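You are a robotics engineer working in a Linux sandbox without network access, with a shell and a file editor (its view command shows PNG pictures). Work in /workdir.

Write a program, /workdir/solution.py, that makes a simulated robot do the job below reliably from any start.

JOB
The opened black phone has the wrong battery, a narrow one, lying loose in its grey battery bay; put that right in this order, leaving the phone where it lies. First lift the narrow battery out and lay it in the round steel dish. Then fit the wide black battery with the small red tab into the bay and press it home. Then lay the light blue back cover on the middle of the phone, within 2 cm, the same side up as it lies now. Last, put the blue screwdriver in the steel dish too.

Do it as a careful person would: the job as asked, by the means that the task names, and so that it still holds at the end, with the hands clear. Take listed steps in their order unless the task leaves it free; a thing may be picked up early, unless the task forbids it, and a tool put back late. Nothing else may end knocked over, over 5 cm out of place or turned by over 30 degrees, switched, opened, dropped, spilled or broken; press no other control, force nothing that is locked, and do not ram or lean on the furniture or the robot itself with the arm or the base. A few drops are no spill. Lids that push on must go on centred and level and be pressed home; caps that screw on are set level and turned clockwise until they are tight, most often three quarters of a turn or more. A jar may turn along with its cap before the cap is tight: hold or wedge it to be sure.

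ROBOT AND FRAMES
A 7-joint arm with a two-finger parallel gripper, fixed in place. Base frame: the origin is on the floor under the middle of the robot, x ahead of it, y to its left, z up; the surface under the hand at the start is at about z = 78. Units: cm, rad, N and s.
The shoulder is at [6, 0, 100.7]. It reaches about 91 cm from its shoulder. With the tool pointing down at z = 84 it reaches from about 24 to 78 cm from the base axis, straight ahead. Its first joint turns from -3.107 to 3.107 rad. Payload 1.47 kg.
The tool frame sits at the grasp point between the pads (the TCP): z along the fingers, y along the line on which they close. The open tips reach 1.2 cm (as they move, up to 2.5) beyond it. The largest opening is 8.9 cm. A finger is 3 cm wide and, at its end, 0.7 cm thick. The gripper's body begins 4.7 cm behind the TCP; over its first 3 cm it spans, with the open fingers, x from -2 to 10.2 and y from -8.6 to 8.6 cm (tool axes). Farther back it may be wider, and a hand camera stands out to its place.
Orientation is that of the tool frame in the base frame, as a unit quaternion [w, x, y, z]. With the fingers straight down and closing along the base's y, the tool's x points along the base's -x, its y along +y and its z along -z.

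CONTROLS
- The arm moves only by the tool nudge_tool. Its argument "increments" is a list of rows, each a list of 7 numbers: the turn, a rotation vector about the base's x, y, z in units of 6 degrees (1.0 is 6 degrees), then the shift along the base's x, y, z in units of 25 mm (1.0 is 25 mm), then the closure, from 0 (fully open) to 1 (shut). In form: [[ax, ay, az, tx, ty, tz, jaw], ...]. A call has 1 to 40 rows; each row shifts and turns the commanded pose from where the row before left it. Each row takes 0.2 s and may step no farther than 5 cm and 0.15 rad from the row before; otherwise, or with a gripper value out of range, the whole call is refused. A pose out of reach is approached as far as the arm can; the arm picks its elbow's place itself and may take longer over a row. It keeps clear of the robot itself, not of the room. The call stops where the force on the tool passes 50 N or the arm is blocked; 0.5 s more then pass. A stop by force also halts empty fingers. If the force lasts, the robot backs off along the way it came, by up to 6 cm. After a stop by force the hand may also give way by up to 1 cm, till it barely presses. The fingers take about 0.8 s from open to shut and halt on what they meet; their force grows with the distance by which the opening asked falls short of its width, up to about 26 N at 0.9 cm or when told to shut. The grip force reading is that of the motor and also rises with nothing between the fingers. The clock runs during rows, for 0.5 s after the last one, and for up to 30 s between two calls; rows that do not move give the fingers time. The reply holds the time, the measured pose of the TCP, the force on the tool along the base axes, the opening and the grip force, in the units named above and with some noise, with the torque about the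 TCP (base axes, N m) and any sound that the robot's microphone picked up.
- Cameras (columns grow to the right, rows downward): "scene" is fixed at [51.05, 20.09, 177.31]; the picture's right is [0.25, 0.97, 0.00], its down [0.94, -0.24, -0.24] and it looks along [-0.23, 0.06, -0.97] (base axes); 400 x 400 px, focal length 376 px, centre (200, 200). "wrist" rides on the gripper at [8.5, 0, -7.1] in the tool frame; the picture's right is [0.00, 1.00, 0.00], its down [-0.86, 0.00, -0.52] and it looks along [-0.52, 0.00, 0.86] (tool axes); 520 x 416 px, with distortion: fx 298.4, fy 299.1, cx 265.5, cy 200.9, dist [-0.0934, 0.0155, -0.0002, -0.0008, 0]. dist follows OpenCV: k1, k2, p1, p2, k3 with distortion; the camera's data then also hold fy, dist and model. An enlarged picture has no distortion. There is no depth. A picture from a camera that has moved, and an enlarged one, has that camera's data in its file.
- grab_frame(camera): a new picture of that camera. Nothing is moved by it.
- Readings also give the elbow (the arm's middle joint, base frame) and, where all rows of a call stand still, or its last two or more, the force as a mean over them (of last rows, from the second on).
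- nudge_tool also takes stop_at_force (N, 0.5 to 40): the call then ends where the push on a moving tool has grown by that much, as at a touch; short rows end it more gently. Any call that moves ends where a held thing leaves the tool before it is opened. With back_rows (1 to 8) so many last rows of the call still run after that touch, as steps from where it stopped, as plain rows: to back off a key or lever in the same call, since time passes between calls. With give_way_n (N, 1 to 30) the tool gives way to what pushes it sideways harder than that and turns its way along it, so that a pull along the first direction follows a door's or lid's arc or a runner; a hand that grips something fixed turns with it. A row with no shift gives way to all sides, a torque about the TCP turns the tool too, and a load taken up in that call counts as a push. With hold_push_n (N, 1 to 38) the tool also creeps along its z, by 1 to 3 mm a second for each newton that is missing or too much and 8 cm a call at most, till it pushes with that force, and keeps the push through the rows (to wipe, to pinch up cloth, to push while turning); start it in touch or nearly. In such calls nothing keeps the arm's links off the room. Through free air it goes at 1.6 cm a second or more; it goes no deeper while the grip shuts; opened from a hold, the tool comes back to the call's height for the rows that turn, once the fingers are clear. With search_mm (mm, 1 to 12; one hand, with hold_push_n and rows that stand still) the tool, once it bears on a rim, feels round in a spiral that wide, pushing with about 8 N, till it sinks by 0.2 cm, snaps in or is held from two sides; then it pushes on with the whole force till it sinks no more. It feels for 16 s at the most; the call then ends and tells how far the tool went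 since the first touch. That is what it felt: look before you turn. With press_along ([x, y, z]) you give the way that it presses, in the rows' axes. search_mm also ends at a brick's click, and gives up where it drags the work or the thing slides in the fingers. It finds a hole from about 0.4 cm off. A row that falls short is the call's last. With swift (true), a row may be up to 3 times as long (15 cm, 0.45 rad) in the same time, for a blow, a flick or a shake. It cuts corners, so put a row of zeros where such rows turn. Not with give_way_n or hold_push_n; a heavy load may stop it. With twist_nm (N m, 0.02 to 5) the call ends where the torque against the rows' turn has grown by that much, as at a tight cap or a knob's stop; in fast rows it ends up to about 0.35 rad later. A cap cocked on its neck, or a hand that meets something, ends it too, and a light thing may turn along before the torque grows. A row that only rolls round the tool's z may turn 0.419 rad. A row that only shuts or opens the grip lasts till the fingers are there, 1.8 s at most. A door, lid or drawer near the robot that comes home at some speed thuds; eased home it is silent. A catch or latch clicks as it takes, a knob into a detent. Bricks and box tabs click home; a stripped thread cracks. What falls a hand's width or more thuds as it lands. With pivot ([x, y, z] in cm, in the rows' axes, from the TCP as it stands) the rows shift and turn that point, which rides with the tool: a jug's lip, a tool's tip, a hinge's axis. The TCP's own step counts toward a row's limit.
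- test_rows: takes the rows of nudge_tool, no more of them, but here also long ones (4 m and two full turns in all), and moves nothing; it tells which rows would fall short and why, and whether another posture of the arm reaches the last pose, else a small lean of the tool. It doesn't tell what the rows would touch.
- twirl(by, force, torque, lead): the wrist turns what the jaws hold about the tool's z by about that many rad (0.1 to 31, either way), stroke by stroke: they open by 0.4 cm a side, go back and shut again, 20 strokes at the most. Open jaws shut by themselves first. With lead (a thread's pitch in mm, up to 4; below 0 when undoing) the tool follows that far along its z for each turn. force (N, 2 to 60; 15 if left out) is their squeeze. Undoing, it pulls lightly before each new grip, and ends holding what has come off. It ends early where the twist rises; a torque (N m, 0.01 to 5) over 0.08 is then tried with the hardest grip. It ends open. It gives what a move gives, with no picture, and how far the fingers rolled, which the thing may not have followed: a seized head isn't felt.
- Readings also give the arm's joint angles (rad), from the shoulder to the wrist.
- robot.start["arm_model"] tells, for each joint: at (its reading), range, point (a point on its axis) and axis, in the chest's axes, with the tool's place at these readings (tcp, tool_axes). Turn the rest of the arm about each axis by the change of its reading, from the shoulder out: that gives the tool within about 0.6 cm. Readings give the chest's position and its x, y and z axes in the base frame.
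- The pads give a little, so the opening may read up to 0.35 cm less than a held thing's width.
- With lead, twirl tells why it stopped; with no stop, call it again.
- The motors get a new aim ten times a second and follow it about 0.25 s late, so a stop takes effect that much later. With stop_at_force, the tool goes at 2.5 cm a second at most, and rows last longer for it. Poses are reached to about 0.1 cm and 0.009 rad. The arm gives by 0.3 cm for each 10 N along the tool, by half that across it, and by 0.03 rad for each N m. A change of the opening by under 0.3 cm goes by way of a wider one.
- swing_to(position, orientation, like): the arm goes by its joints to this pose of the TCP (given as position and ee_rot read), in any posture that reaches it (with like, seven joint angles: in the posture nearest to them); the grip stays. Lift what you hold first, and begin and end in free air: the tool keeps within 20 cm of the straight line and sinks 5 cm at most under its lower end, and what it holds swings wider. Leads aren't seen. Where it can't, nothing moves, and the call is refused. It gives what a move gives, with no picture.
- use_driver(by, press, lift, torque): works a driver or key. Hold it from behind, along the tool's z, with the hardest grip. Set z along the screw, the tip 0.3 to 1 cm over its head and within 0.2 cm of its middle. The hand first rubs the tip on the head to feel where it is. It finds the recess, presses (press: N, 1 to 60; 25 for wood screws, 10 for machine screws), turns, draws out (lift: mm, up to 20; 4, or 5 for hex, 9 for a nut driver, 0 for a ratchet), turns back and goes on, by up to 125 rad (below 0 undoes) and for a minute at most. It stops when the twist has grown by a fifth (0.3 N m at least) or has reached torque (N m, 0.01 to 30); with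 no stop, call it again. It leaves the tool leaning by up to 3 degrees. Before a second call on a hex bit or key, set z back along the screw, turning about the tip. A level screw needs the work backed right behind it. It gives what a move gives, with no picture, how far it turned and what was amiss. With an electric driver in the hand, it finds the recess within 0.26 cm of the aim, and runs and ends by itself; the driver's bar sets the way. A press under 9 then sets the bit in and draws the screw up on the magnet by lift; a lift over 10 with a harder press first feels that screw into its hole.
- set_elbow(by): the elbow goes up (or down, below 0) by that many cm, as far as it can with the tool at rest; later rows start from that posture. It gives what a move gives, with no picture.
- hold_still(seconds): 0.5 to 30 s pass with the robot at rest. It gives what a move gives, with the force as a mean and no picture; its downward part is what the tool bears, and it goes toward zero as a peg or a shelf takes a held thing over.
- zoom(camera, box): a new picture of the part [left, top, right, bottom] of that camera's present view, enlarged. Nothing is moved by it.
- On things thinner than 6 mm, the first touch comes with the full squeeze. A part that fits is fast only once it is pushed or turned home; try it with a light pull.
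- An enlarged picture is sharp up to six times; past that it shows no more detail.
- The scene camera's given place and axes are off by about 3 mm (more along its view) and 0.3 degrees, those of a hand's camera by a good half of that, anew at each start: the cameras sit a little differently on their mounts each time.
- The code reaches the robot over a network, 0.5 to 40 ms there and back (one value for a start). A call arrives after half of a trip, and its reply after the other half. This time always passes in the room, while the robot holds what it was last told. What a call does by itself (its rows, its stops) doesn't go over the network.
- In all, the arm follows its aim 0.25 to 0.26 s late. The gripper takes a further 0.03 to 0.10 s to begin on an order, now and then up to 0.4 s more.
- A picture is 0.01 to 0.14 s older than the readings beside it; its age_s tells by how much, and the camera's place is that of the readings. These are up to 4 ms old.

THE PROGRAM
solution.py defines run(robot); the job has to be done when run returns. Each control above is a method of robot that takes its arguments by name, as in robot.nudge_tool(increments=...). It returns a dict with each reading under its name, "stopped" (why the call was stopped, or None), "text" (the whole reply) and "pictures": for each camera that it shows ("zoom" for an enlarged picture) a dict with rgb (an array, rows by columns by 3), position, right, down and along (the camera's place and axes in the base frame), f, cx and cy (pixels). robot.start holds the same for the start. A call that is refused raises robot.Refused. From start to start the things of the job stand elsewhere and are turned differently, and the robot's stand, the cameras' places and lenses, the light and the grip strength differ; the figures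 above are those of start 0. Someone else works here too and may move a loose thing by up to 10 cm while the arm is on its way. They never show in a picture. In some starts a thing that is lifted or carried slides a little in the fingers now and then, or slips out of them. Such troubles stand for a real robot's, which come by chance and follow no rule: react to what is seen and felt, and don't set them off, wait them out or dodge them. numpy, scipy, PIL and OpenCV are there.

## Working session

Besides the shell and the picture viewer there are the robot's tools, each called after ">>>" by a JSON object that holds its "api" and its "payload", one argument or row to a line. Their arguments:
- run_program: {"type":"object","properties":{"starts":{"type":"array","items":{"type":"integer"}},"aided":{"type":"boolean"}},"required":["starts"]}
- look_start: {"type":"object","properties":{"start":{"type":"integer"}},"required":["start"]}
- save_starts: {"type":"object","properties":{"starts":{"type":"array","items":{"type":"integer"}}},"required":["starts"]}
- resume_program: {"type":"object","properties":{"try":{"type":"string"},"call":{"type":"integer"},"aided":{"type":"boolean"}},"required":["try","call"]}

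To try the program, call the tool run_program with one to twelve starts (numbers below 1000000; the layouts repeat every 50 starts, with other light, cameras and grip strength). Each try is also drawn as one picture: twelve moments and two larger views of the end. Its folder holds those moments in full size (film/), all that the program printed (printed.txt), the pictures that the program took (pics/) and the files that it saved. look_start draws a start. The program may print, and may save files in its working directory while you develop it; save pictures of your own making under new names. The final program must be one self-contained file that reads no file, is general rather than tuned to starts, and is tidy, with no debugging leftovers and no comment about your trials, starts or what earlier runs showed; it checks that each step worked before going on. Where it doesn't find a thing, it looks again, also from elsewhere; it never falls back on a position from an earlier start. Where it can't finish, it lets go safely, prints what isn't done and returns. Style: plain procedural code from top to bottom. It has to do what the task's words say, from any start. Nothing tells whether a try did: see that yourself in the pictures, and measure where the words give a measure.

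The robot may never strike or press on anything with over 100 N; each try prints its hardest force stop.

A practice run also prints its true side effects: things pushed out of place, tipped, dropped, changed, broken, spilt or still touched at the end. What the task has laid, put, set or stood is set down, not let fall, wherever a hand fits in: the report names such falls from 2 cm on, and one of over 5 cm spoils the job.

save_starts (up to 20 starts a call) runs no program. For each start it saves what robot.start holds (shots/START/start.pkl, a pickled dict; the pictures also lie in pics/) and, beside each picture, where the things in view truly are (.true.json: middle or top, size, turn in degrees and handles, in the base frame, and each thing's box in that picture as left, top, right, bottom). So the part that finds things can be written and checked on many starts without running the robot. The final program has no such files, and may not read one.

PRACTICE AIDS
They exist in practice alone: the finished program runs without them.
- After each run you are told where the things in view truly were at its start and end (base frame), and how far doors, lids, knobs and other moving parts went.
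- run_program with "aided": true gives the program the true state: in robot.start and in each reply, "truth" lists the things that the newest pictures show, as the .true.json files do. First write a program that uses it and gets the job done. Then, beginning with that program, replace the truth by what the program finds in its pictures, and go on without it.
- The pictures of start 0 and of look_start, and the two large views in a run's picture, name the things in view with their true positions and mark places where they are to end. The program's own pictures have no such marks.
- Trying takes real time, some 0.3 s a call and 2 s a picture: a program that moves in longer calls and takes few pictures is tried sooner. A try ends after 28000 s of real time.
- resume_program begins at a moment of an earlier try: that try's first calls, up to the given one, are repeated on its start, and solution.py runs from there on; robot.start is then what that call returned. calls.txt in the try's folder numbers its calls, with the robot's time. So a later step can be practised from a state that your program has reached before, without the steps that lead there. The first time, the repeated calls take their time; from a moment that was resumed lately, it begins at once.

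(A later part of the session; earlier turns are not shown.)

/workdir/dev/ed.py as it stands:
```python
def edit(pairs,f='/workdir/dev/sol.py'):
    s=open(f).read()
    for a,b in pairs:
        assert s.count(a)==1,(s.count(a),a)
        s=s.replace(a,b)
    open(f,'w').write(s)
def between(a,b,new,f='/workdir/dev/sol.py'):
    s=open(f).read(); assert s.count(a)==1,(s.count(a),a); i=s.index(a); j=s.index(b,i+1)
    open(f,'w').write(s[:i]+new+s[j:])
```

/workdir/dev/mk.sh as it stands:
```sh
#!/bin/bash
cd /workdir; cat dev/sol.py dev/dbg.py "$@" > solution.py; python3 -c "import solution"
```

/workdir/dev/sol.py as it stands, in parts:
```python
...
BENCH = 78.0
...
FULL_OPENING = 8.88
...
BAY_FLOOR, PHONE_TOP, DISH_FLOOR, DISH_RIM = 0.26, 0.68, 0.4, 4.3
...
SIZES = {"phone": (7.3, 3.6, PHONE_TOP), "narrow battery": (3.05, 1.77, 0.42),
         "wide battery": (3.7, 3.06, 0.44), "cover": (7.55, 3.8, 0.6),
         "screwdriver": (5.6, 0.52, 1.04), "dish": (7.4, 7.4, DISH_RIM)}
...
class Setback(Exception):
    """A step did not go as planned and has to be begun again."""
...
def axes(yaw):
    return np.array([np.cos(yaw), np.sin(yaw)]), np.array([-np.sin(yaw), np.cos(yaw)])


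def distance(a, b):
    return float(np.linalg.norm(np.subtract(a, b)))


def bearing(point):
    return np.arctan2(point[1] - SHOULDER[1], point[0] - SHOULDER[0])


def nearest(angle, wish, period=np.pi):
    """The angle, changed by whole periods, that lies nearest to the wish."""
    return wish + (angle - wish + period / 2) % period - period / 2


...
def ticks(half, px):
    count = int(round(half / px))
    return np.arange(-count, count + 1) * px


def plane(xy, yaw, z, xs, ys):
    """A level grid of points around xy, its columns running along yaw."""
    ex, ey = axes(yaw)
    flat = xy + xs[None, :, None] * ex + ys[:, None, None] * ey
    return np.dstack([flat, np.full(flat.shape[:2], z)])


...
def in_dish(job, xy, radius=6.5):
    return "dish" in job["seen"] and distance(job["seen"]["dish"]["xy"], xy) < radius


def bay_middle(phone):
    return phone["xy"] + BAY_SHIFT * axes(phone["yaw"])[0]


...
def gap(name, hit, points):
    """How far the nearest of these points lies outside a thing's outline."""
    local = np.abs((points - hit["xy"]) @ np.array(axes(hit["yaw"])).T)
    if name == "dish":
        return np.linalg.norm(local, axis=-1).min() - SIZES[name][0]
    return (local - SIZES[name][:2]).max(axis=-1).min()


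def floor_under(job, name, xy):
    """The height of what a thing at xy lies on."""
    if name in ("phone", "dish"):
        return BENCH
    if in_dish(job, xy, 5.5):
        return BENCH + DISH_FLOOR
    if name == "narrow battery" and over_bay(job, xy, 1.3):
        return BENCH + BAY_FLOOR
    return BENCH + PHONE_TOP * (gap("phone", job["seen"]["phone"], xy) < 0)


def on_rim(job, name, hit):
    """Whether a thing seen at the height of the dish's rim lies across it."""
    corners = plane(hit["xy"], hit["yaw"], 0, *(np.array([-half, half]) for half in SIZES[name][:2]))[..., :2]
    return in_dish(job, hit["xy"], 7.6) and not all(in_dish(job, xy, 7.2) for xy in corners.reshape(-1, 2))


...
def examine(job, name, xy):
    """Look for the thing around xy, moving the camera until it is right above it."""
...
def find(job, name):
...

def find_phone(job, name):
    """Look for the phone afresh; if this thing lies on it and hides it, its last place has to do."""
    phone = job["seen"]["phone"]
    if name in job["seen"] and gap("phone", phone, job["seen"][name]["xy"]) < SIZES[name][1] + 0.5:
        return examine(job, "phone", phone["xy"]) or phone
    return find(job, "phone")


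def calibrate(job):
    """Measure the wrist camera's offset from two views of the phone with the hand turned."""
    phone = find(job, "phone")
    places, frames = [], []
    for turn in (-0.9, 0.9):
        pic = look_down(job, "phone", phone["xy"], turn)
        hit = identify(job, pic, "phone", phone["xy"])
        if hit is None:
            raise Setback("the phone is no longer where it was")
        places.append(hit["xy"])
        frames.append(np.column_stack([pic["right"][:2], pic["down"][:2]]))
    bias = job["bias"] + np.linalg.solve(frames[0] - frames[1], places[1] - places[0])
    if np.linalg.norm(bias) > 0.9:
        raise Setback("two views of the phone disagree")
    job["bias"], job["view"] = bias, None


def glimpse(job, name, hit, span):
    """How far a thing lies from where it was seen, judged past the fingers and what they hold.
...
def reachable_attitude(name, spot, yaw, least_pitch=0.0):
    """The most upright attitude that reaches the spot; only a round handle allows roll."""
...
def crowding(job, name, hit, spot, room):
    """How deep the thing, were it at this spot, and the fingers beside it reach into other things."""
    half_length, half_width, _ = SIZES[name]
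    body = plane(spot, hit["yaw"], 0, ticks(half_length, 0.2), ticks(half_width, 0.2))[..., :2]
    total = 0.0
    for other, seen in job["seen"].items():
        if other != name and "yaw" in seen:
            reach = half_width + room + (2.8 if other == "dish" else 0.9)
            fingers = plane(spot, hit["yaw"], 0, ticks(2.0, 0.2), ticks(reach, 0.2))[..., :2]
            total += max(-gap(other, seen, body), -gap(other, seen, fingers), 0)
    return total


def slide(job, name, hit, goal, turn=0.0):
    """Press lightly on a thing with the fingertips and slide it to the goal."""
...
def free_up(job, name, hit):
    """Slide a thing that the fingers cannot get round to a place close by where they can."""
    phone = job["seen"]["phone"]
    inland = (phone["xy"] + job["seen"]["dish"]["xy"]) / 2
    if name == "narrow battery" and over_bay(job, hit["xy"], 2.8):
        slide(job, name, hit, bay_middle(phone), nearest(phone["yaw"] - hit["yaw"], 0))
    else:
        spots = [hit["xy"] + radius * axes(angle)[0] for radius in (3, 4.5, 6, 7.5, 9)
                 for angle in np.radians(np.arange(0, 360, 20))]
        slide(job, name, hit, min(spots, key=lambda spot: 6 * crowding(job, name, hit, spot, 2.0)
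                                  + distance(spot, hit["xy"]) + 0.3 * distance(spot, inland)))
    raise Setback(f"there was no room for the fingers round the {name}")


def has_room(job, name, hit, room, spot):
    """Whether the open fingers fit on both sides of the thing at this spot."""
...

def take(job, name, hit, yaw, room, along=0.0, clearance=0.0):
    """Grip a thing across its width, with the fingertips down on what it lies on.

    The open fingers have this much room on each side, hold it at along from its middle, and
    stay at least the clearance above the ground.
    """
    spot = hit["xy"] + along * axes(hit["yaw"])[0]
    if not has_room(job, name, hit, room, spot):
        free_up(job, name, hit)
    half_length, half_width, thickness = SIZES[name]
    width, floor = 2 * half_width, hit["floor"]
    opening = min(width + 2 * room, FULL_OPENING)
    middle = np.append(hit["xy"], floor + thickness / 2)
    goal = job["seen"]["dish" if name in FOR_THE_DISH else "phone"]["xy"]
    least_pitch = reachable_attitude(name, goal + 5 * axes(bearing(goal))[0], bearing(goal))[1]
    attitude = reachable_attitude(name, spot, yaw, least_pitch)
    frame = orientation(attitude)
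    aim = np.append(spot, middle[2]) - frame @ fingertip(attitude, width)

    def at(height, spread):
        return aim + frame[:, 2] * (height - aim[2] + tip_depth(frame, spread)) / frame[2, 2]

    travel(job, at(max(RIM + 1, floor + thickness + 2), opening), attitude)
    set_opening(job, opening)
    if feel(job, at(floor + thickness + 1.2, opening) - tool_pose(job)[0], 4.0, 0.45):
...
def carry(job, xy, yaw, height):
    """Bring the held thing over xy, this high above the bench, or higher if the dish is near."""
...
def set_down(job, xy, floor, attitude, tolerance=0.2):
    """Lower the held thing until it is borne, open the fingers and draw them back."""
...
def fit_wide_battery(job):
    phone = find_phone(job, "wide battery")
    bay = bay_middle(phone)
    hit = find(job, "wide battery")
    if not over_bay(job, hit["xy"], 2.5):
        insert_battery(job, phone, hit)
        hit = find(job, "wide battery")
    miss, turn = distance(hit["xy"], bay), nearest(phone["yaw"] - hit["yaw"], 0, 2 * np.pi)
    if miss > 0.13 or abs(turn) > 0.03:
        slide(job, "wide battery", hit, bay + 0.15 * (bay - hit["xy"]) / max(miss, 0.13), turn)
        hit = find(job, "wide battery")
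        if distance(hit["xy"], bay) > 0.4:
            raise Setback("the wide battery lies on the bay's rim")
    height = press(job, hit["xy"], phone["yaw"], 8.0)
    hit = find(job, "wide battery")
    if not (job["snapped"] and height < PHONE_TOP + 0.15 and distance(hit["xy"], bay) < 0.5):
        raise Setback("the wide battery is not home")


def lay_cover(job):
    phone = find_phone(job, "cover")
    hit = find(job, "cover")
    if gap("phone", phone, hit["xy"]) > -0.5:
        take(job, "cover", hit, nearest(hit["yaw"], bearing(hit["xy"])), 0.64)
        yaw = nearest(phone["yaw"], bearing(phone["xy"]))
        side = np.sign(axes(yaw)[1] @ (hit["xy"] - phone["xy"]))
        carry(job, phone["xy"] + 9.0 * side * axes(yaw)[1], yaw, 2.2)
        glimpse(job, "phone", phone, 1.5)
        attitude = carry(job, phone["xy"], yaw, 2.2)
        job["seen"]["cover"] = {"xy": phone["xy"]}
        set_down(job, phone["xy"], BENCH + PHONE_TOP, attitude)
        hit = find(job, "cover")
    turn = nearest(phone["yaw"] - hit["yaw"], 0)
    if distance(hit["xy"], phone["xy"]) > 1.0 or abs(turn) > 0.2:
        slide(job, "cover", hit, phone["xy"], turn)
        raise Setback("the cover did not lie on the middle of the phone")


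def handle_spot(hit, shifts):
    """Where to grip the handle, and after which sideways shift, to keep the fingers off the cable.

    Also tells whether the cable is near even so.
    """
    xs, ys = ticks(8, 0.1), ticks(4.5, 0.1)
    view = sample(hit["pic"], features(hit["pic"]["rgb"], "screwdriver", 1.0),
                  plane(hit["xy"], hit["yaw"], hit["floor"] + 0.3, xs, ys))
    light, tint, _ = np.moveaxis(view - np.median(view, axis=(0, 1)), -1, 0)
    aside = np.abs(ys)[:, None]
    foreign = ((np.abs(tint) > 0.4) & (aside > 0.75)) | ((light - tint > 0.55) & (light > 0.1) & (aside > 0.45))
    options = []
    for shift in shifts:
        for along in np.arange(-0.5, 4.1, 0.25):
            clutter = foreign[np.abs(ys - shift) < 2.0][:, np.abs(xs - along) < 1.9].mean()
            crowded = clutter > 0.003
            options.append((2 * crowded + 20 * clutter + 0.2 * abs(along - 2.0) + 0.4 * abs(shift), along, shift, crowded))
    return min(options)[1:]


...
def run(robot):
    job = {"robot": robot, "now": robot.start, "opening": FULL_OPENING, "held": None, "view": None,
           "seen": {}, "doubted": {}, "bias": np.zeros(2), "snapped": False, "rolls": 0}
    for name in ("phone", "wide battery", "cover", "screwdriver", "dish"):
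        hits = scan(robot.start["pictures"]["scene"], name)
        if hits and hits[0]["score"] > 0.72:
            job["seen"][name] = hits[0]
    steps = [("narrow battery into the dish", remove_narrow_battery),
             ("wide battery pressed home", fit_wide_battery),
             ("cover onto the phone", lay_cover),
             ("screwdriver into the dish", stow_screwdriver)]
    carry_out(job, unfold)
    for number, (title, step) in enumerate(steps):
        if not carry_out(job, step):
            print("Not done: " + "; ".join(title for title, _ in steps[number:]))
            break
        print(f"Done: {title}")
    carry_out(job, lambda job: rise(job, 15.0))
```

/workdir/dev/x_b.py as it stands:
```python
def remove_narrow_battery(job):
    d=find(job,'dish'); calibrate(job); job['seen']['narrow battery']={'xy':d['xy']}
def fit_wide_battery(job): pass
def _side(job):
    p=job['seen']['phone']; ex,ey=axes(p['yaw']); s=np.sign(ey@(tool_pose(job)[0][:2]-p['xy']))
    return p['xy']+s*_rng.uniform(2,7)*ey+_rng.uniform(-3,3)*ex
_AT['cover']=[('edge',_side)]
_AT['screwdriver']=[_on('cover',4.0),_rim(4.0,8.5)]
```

>>> {"api": "run_program", "payload": {
  "starts": [9,13,18,21,33,3,5,6],
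  "aided": true
}}

```text
start 9: the program ran to its end; ended at 256 s after 75 calls; force stops 0; side effects: none; picture: runs/021_start9/film.png
truly, at the start (base frame, cm): thin old battery middle [30.4, 51.6, 78.5], turned -45.0 degrees; steel parts dish middle [53.9, 18.3, 80.1], turned -109.0 degrees; opened phone middle [30.4, 51.6, 78.4], turned -45.0 degrees; phone back cover middle [12.8, 57.6, 78.3], turned -45.0 degrees; blue screwdriver middle [56.1, 51.9, 78.5], turned -139.0 degrees; phone battery middle [35.3, 38.2, 78.2], turned -45.0 degrees; board cover middle [34.0, 55.2, 78.6], turned -45.0 degrees; charging cable middle [44.5, 59.6, 78.2]; rubber band middle [61.2, 61.9, 80.4], turned -17.0 degrees; rubber band middle [60.8, 63.1, 80.2], turned -45.0 degrees; yellow parts tray middle [63.5, 60.2, 79.0], turned -48.0 degrees; short old battery middle [64.7, 60.2, 79.5], turned -43.0 degrees
truly, at the end (base frame, cm): thin old battery middle [30.3, 51.6, 78.5], turned -45.0 degrees; steel parts dish middle [53.9, 18.3, 80.1], turned -109.0 degrees; opened phone middle [30.4, 51.7, 78.4], turned -45.0 degrees; phone back cover middle [26.5, 56.0, 78.8], turned -44.0 degrees; blue screwdriver middle [56.1, 51.9, 78.5], turned -139.0 degrees
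truly, parts that move: charger switch turns from -9 (shut) to 9 (open) degrees: -9 at the start, -9 to -9 on the way, -9 at the end; phone power button slides from 0 (shut) to 1 (open) mm: -0 at the start, -0 to -0 on the way, -0 at the end
[24] Setback: TEST DROP cover edge at [27.18, 55.07] -> ([27.4, 55.0, 78.9], 9)
[30] slide cover [27.57, 55.04] -> [22.97, 58.9] 0.0
[36] Setback: there was no room for the fingers round the cover
[57] Setback: the phone is not to be seen
[75] QUIT the phone is not to be seen
[75] Not done: cover onto the phone; screwdriver into the dish
[75] calls 75 cpu 139

start 13: the program ran to its end; ended at 274 s after 78 calls; force stops 0; side effects: none; picture: runs/021_start13/film.png
truly, at the start (base frame, cm): thin old battery middle [33.9, 48.1, 78.5], turned -45.0 degrees; steel parts dish middle [62.8, 10.2, 80.1], turned -124.0 degrees; opened phone middle [33.9, 48.1, 78.4], turned -45.0 degrees; phone back cover middle [11.4, 67.0, 78.3], turned -45.0 degrees; blue screwdriver middle [43.9, 55.6, 78.5], turned 72.0 degrees; board cover middle [37.5, 51.7, 78.6], turned -45.0 degrees; phone battery middle [38.9, 34.7, 78.2], turned -45.0 degrees; charging cable middle [48.0, 56.1, 78.2]
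truly, at the end (base frame, cm): thin old battery middle [33.9, 48.1, 78.5], turned -45.0 degrees; steel parts dish middle [62.8, 10.2, 80.1], turned -124.0 degrees; opened phone middle [33.9, 48.1, 78.4], turned -45.0 degrees; phone back cover middle [30.4, 52.8, 78.8], turned -44.0 degrees; blue screwdriver middle [43.9, 55.6, 78.5], turned 72.0 degrees
truly, parts that move: charger switch turns from -9 (shut) to 9 (open) degrees: -9 at the start, -9 to -9 on the way, -9 at the end; phone power button slides from 0 (shut) to 1 (open) mm: -0 at the start, -0 to -0 on the way, -0 at the end
[23] Setback: TEST DROP cover edge at [31.06, 51.91] -> ([31.1, 52.1, 78.9], 9)
[30] slide cover [31.18, 52.04] -> [26.59, 55.9] 0.0
[36] Setback: there was no room for the fingers round the cover
[58] Setback: the phone is not to be seen
[78] QUIT the phone is not to be seen
[78] Not done: cover onto the phone; screwdriver into the dish
[78] calls 78 cpu 148

start 18: the program ran to its end; ended at 263 s after 76 calls; force stops 0; side effects: none; picture: runs/021_start18/film.png
truly, at the start (base frame, cm): thin old battery middle [30.4, 44.5, 78.5], turned -45.0 degrees; steel parts dish middle [48.7, 24.7, 80.1], turned 145.0 degrees; opened phone middle [30.4, 44.6, 78.4], turned -45.0 degrees; phone back cover middle [5.9, 54.6, 78.3], turned -45.0 degrees; blue screwdriver middle [54.8, 41.9, 78.5], turned -113.0 degrees; board cover middle [34.0, 48.2, 78.6], turned -45.0 degrees; phone battery middle [35.3, 31.1, 78.2], turned -45.0 degrees; charging cable middle [44.5, 52.5, 78.2]; flex cable middle [21.2, 82.7, 78.6], turned -66.0 degrees; tape scrap middle [24.0, 82.0, 78.8], turned -63.0 degrees; flex cable middle [23.8, 82.2, 78.6], turned -63.0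 degrees; fine tweezers middle [22.6, 82.3, 78.2], turned 102.0 degrees
truly, at the end (base frame, cm): thin old battery middle [30.3, 44.5, 78.5], turned -45.0 degrees; steel parts dish middle [48.7, 24.7, 80.1], turned 145.0 degrees; opened phone middle [30.4, 44.6, 78.4], turned -45.0 degrees; phone back cover middle [23.9, 46.8, 78.8], turned -45.0 degrees; blue screwdriver middle [54.8, 41.9, 78.5], turned -113.0 degrees
truly, parts that move: phone power button slides from 0 (shut) to 1 (open) mm: -0 at the start, -0 to -0 on the way, -0 at the end
[22] Setback: TEST DROP cover edge at [26.16, 45.96] -> ([26.1, 46.1, 79.0], 10)
[28] slide cover [26.11, 46.14] -> [19.07, 48.7] 0.0
[34] Setback: there was no room for the fingers round the cover
[56] Setback: the phone is not to be seen
[76] QUIT the phone is not to be seen
[76] Not done: cover onto the phone; screwdriver into the dish
[76] calls 76 cpu 144

start 21: the program ran to its end; ended at 374 s after 116 calls; force stops 0; side effects: none; picture: runs/021_start21/film.png
truly, at the start (base frame, cm): thin old battery middle [33.9, 48.1, 78.5], turned -45.0 degrees; steel parts dish middle [60.3, 7.2, 80.1], turned -123.0 degrees; opened phone middle [33.9, 48.1, 78.4], turned -45.0 degrees; phone back cover middle [10.9, 60.0, 78.3], turned -45.0 degrees; blue screwdriver middle [66.1, 29.9, 78.5], turned -78.0 degrees; board cover middle [37.5, 51.7, 78.6], turned -45.0 degrees; phone battery middle [38.9, 34.7, 78.2], turned -45.0 degrees
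truly, at the end (base frame, cm): steel parts dish middle [60.3, 7.2, 80.1], turned -123.0 degrees; opened phone middle [35.3, 49.0, 78.4], turned -47.0 degrees; phone back cover middle [33.7, 47.8, 79.1], turned -33.0 degrees; blue screwdriver middle [67.6, 28.6, 78.5], turned 148.0 degrees; phone power button middle [38.7, 47.1, 78.4], slid to -0.0 (shut 0.0, open 0.1); phone screw middle [40.0, 49.2, 78.6], turned -47.0 degrees; board cover middle [39.0, 52.5, 78.6], turned -47.0 degrees; phone screw middle [42.2, 51.2, 78.6], turned -47.0 degrees; phone battery middle [38.9, 34.7, 78.2], turned -45.0 degrees; charging cable middle [48.3, 56.4, 78.2]; label backing strip middle [58.8, 66.4, 78.0]; yellow parts tray middle [67.0, 56.7, 79.0], turned -48.0 degrees; speaker frame middle [67.4, 60.2, 80.5], turned -17.0 degrees; short old battery middle [68.3, 56.6, 79.5], turned -43.0 degrees; plastic pry tool middle [65.7, 65.6, 78.8], turned -25.0 degrees; old toothbrush middle [67.3, 66.7, 79.1], turned -38.0 degrees
truly, parts that move: phone power button slides from 0 (shut) to 1 (open) mm: -0 at the start, -0 to -0 on the way, -0 at the end
[22] Setback: TEST DROP cover edge at [30.57, 48.14] -> ([30.5, 48.1, 79.1], 0)
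[28] slide cover [30.52, 48.25] -> [33.92, 48.11] -0.2
[34] Setback: the cover did not lie on the middle of the phone
[38] slide cover [32.79, 47.52] -> [33.92, 48.11] -12.3
[44] Setback: the cover did not lie on the middle of the phone
[48] slide cover [33.27, 47.79] -> [33.92, 48.11] -12.3
[54] Setback: the cover did not lie on the middle of the phone
[58] slide cover [33.42, 47.8] -> [33.92, 48.11] -12.3
[64] Setback: the cover did not lie on the middle of the phone
[68] slide cover [33.42, 47.8] -> [33.92, 48.11] -12.3
[74] Setback: the cover did not lie on the middle of the phone
[78] slide cover [33.5, 47.8] -> [33.92, 48.11] -12.3
[84] Setback: the cover did not lie on the middle of the phone
[88] slide cover [33.71, 47.91] -> [33.92, 48.11] -12.3
[94] Setback: the cover did not lie on the middle of the phone
[98] slide cover [33.64, 47.96] -> [33.92, 48.11] -12.3
[104] Setback: the cover did not lie on the middle of the phone
[108] slide cover [33.71, 47.91] -> [33.92, 48.11] -12.3
[114] Setback: the cover did not lie on the middle of the phone
[115] Not done: cover onto the phone; screwdriver into the dish
[116] calls 116 cpu 104

start 33: the program ran to its end; ended at 302 s after 106 calls; force stops 0; side effects: blue screwdriver was let fall 4 cm into its place; picture: runs/021_start33/film.png
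truly, at the start (base frame, cm): thin old battery middle [37.4, 51.6, 78.5], turned -45.0 degrees; steel parts dish middle [48.7, 24.6, 80.1], turned -48.0 degrees; opened phone middle [37.5, 51.6, 78.4], turned -45.0 degrees; phone back cover middle [21.1, 53.3, 78.3], turned -45.0 degrees; blue screwdriver middle [32.3, 35.6, 78.5], turned -101.0 degrees; phone battery middle [42.4, 38.2, 78.2], turned -45.0 degrees; phone power button middle [40.9, 49.9, 78.4], slid to -0.0 (shut 0.0, open 0.1); board cover middle [41.1, 55.2, 78.6], turned -45.0 degrees; charging cable middle [51.6, 59.6, 78.2]
truly, at the end (base frame, cm): steel parts dish middle [48.7, 24.6, 80.1], turned -48.0 degrees; opened phone middle [36.9, 49.6, 78.4], turned -45.0 degrees; phone back cover middle [37.7, 52.4, 79.1], turned -45.0 degrees; blue screwdriver middle [48.7, 23.4, 78.9], turned 15.0 degrees; phone battery middle [42.4, 38.2, 78.2], turned -45.0 degrees; phone power button middle [40.3, 47.8, 78.4], slid to -0.0 (shut 0.0, open 0.1); board cover middle [40.4, 53.2, 78.6], turned -45.0 degrees; charging cable middle [51.6, 59.6, 78.2]
truly, parts that move: phone power button slides from 0 (shut) to 1 (open) mm: -0 at the start, -0 to -0 on the way, -0 at the end
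[26] Setback: TEST DROP cover edge at [37.89, 54.9] -> ([38.2, 54.9, 79.1], 1)
[32] slide cover [38.2, 54.95] -> [37.44, 51.59] 1.0
[38] Setback: the cover did not lie on the middle of the phone
[44] slide cover [37.95, 53.91] -> [37.44, 51.59] 0.0
[50] Setback: the cover did not lie on the middle of the phone
[54] slide cover [37.86, 52.98] -> [37.44, 51.59] 0.0
[60] Setback: the cover did not lie on the middle of the phone
[78] Setback: TEST DROP screwdriver on cover at [34.82, 52.13] -> ([34.5, 52.5, 79.4], 134)
[97] Setback: TEST DROP screwdriver rim at [47.38, 28.38] -> ([48.7, 23.4, 78.9], 90)
[106] calls 106 cpu 107

start 3: the program ran to its end; ended at 272 s after 79 calls; force stops 0; side effects: none; picture: runs/021_start3/film.png
truly, at the start (base frame, cm): thin old battery middle [53.0, 15.0, 78.5], turned -90.0 degrees; steel parts dish middle [45.1, -25.2, 80.1], turned 56.0 degrees; opened phone middle [53.0, 15.0, 78.4], turned -90.0 degrees; phone back cover middle [48.6, 52.8, 78.3], turned -90.0 degrees; blue screwdriver middle [66.6, -7.7, 78.5], turned -67.0 degrees; phone battery middle [47.0, 2.0, 78.2], turned -90.0 degrees; board cover middle [58.1, 15.0, 78.6], turned -90.0 degrees; charging cable middle [68.6, 10.6, 78.2]
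truly, at the end (base frame, cm): thin old battery middle [53.0, 15.0, 78.5], turned -90.0 degrees; steel parts dish middle [45.1, -25.2, 80.1], turned 56.0 degrees; opened phone middle [53.0, 15.0, 78.4], turned -90.0 degrees; phone back cover middle [53.6, 20.8, 78.8], turned -90.0 degrees; blue screwdriver middle [66.6, -7.7, 78.5], turned -67.0 degrees
truly, parts that move: phone power button slides from 0 (shut) to 1 (open) mm: -0 at the start, -0 to -0 on the way, -0 at the end
[24] Setback: TEST DROP cover edge at [53.84, 19.62] -> ([53.7, 19.7, 78.9], 8)
[31] slide cover [53.79, 19.65] -> [52.75, 25.56] 0.0
[37] Setback: there was no room for the fingers round the cover
[59] Setback: the phone is not to be seen
[79] QUIT the phone is not to be seen
[79] Not done: cover onto the phone; screwdriver into the dish
[79] calls 79 cpu 148

start 5: the program ran to its end; ended at 421 s after 142 calls; force stops 0; side effects: none; picture: runs/021_start5/film.png
truly, at the start (base frame, cm): thin old battery middle [33.9, 48.1, 78.5], turned -45.0 degrees; steel parts dish middle [60.4, 19.1, 80.1], turned -57.0 degrees; opened phone middle [33.9, 48.1, 78.4], turned -45.0 degrees; phone back cover middle [10.4, 62.5, 78.3], turned -45.0 degrees; blue screwdriver middle [26.8, 54.3, 78.5], turned 1.0 degrees; board cover middle [37.5, 51.7, 78.6], turned -45.0 degrees; phone battery middle [38.9, 34.7, 78.2], turned -45.0 degrees; charging cable middle [48.0, 56.1, 78.2]
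truly, at the end (base frame, cm): thin old battery middle [33.9, 48.1, 78.5], turned -45.0 degrees; steel parts dish middle [60.4, 19.1, 80.1], turned -57.0 degrees; opened phone middle [33.9, 48.1, 78.4], turned -45.0 degrees; phone back cover middle [26.0, 55.7, 78.6], turned -47.0 degrees; blue screwdriver middle [24.5, 60.6, 78.5], turned -33.0 degrees; phone screw middle [34.3, 52.9, 78.6], turned -45.0 degrees; phone screw middle [35.4, 54.0, 78.6], turned -45.0 degrees; board cover middle [37.5, 51.7, 78.6], turned -45.0 degrees; phone screw middle [38.7, 48.5, 78.6], turned -45.0 degrees; charging cable middle [48.2, 56.3, 78.2]; phone battery middle [38.9, 34.7, 78.2], turned -45.0 degrees; tape scrap middle [27.2, 85.3, 78.7], turned -59.0 degrees; flex cable middle [27.3, 85.7, 78.5], turned -60.0 degrees; fine tweezers middle [26.1, 85.8, 78.2], turned 102.0 degrees; shield can middle [30.7, 85.9, 78.4], turned -70.0 degrees; flex cable middle [31.9, 86.4, 78.7], turned -81.0 degrees
truly, parts that move: phone power button slides from 0 (shut) to 1 (open) mm: -0 at the start, -0 to -0 on the way, -0 at the end
[24] Setback: TEST DROP cover edge at [29.6, 49.77] -> ([29.6, 49.6, 79.1], 1)
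[30] slide cover [29.72, 49.71] -> [25.97, 56.21] 0.0
[36] Setback: there was no room for the fingers round the cover
[43] slide cover [26.51, 55.21] -> [24.21, 53.28] 0.0
[49] Setback: there was no room for the fingers round the cover
[56] slide cover [24.5, 53.45] -> [26.0, 56.05] 0.0
[62] Setback: there was no room for the fingers round the cover
[69] slide cover [25.83, 55.83] -> [28.13, 57.76] 0.0
[75] Setback: there was no room for the fingers round the cover
[82] slide cover [28.07, 57.82] -> [25.77, 55.89] 0.0
[88] Setback: there was no room for the fingers round the cover
[95] slide cover [25.92, 55.86] -> [28.22, 57.79] 0.0
[101] Setback: there was no room for the fingers round the cover
[108] slide cover [28.1, 57.79] -> [25.81, 55.86] 0.0
[114] Setback: there was no room for the fingers round the cover
[121] slide cover [26.0, 55.67] -> [28.3, 57.59] 0.0
[127] Setback: there was no room for the fingers round the cover
[133] slide cover [28.13, 57.54] -> [25.83, 55.61] 0.0
[139] Setback: there was no room for the fingers round the cover
[141] Not done: cover onto the phone; screwdriver into the dish
[142] calls 142 cpu 114

start 6: the program ran to its end; ended at 273 s after 79 calls; force stops 0; side effects: none; picture: runs/021_start6/film.png
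truly, at the start (base frame, cm): thin old battery middle [33.9, 55.1, 78.5], turned -45.0 degrees; steel parts dish middle [59.5, 24.6, 80.1], turned 126.0 degrees; opened phone middle [33.9, 55.2, 78.4], turned -45.0 degrees; phone back cover middle [3.9, 71.3, 78.3], turned -45.0 degrees; blue screwdriver middle [56.9, 50.0, 78.5], turned -23.0 degrees; phone battery middle [38.9, 41.7, 78.2], turned -45.0 degrees; board cover middle [37.5, 58.8, 78.6], turned -45.0 degrees; usb plug middle [19.8, 85.7, 110.0], turned 153.0 degrees; earbud middle [22.1, 86.3, 112.1], turned 175.0 degrees; thick usb cable middle [20.4, 85.5, 121.7]
truly, at the end (base frame, cm): thin old battery middle [33.8, 55.1, 78.5], turned -45.0 degrees; steel parts dish middle [59.5, 24.6, 80.1], turned 126.0 degrees; opened phone middle [33.8, 55.2, 78.4], turned -45.0 degrees; phone back cover middle [30.4, 61.4, 78.8], turned -33.0 degrees; blue screwdriver middle [56.7, 50.3, 78.5], turned -27.0 degrees
truly, parts that move: charger switch turns from -9 (shut) to 9 (open) degrees: -9 at the start, -9 to -9 on the way, -9 at the end; phone power button slides from 0 (shut) to 1 (open) mm: -0 at the start, -0 to -0 on the way, -0 at the end
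[23] Setback: TEST DROP cover edge at [32.25, 60.62] -> ([32.0, 60.7, 78.9], 5)
[30] slide cover [32.21, 60.87] -> [26.57, 62.92] 0.0
[36] Setback: there was no room for the fingers round the cover
[59] Setback: the phone is not to be seen
[79] QUIT the phone is not to be seen
[79] Not done: cover onto the phone; screwdriver into the dish
[79] calls 79 cpu 150
```

```bash
cd /workdir; cat > /tmp/e.py <<'E'
import sys; sys.path.insert(0,'/workdir/dev')
from ed import *
between('def find_phone(','def calibrate(','''def find_phone(job, name, hit):
    """Look for the phone afresh; while this thing lies on it and hides it, its last place has to do."""
    phone = job["seen"]["phone"]
    if not lies_on_phone(job, name, hit):
        return find(job, "phone")
    return phone if name == "cover" else examine(job, "phone", phone["xy"]) or phone


''')
between('def lay_cover(','def handle_spot(','''def is_centred(cover, phone):
    return distance(cover["xy"], phone["xy"]) < 1.2 and abs(nearest(cover["yaw"] - phone["yaw"], 0)) < 0.2


def lay_cover(job):
    hit = find(job, "cover")
    phone = find_phone(job, "cover", hit)
    if is_centred(hit, phone):
        return
    take(job, "cover", hit, nearest(hit["yaw"], bearing(hit["xy"])), 0.64)
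    yaw = nearest(phone["yaw"], bearing(phone["xy"]))
    side = np.sign(axes(yaw)[1] @ (hit["xy"] - phone["xy"]))
    carry(job, phone["xy"] + 9.0 * side * axes(yaw)[1], yaw, 2.2)
    glimpse(job, "phone", phone, 1.5)
    attitude = carry(job, phone["xy"], yaw, 2.2)
    job["seen"]["cover"] = {"xy": phone["xy"]}
    set_down(job, phone["xy"], BENCH + PHONE_TOP, attitude)
    if not is_centred(find(job, "cover"), phone):
        raise Setback("the cover does not lie on the middle of the phone")


''')
edit([
('''def floor_under(job''','''def footprint(xy, yaw, half_length, half_width):
    return plane(xy, yaw, 0, ticks(half_length, 0.1), ticks(half_width, 0.1))[..., :2]


def lies_on_phone(job, name, hit):
    return gap("phone", job["seen"]["phone"], footprint(hit["xy"], hit["yaw"], *SIZES[name][:2])) < -0.3


def floor_under(job'''),
('''    corners = plane(hit["xy"], hit["yaw"], 0, *(np.array([-half, half]) for half in SIZES[name][:2]))[..., :2]
    return in_dish(job, hit["xy"], 7.6) and not all(in_dish(job, xy, 7.2) for xy in corners.reshape(-1, 2))
''','''    radii = np.linalg.norm(footprint(hit["xy"], hit["yaw"], *SIZES[name][:2]) - job["seen"]["dish"]["xy"], axis=-1)
    return in_dish(job, hit["xy"], 7.6) and radii.max() > 7.2
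'''),
('''    body = plane(spot, hit["yaw"], 0, ticks(half_length, 0.2), ticks(half_width, 0.2))[..., :2]
''','''    body = footprint(spot, hit["yaw"], half_length, half_width)
'''),
('''            reach = half_width + room + (2.8 if other == "dish" else 0.9)
            fingers = plane(spot, hit["yaw"], 0, ticks(2.0, 0.2), ticks(reach, 0.2))[..., :2]
''','''            fingers = footprint(spot, hit["yaw"], 2.0, half_width + room + (2.8 if other == "dish" else 0.9))
'''),
('''        slide(job, name, hit, min(spots, key=lambda spot: 6 * crowding(job, name, hit, spot, 2.0)
                                  + distance(spot, hit["xy"]) + 0.3 * distance(spot, inland)))
''','''        slide(job, name, hit, min(spots, key=lambda spot: 15 * np.sqrt(crowding(job, name, hit, spot, 1.7))
                                  + distance(spot, hit["xy"]) + 0.3 * distance(spot, inland)))
'''),
('''def take(job, name''','''def footing_on_phone(job, hit, yaw):
    """The fingertips' lowest level and the hand's roll for taking the cover where it lies on the phone.

    A finger that would come near the phone stays above it; the other reaches down to the bench.
    """
    right, left = (int(gap("phone", job["seen"]["phone"], footprint(hit["xy"] + y * axes(yaw)[1], yaw, 1.6, 0.9)) < 0.2)
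                   for y in (-4.3, 4.3))
    return BENCH + (PHONE_TOP + 0.1) * left * right, 0.09 * (left - right)


def take(job, name'''),
('''    spot = hit["xy"] + along * axes(hit["yaw"])[0]
    if not has_room(job, name, hit, room, spot):
        free_up(job, name, hit)
    half_length, half_width, thickness = SIZES[name]
    width, floor = 2 * half_width, hit["floor"]
    opening = min(width + 2 * room, FULL_OPENING)
    middle = np.append(hit["xy"], floor + thickness / 2)
''','''    spot, floor, lean = hit["xy"] + along * axes(hit["yaw"])[0], hit["floor"], 0.0
    if name == "cover" and lies_on_phone(job, name, hit):
        floor, lean = footing_on_phone(job, hit, yaw)
    elif not has_room(job, name, hit, room, spot):
        free_up(job, name, hit)
    half_length, half_width, thickness = SIZES[name]
    width = 2 * half_width
    opening = min(width + 2 * room, FULL_OPENING)
    middle = np.append(hit["xy"], floor + thickness / 2 + half_width * abs(lean))
'''),
('''    attitude = reachable_attitude(name, spot, yaw, least_pitch)
''','''    attitude = np.add(reachable_attitude(name, spot, yaw, least_pitch), (0, 0, lean))
'''),
('''    phone = find_phone(job, "wide battery")
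    bay = bay_middle(phone)
    hit = find(job, "wide battery")
''','''    hit = find(job, "wide battery")
    phone = find_phone(job, "wide battery", hit)
    bay = bay_middle(phone)
'''),
('''             ("screwdriver into the dish", stow_screwdriver)]''','''             ("screwdriver into the dish", stow_screwdriver),
             ("cover still on the phone", lay_cover)]'''),
])
E
python3 /tmp/e.py; dev/mk.sh dev/x_b.py
```

```text
(no output)
```

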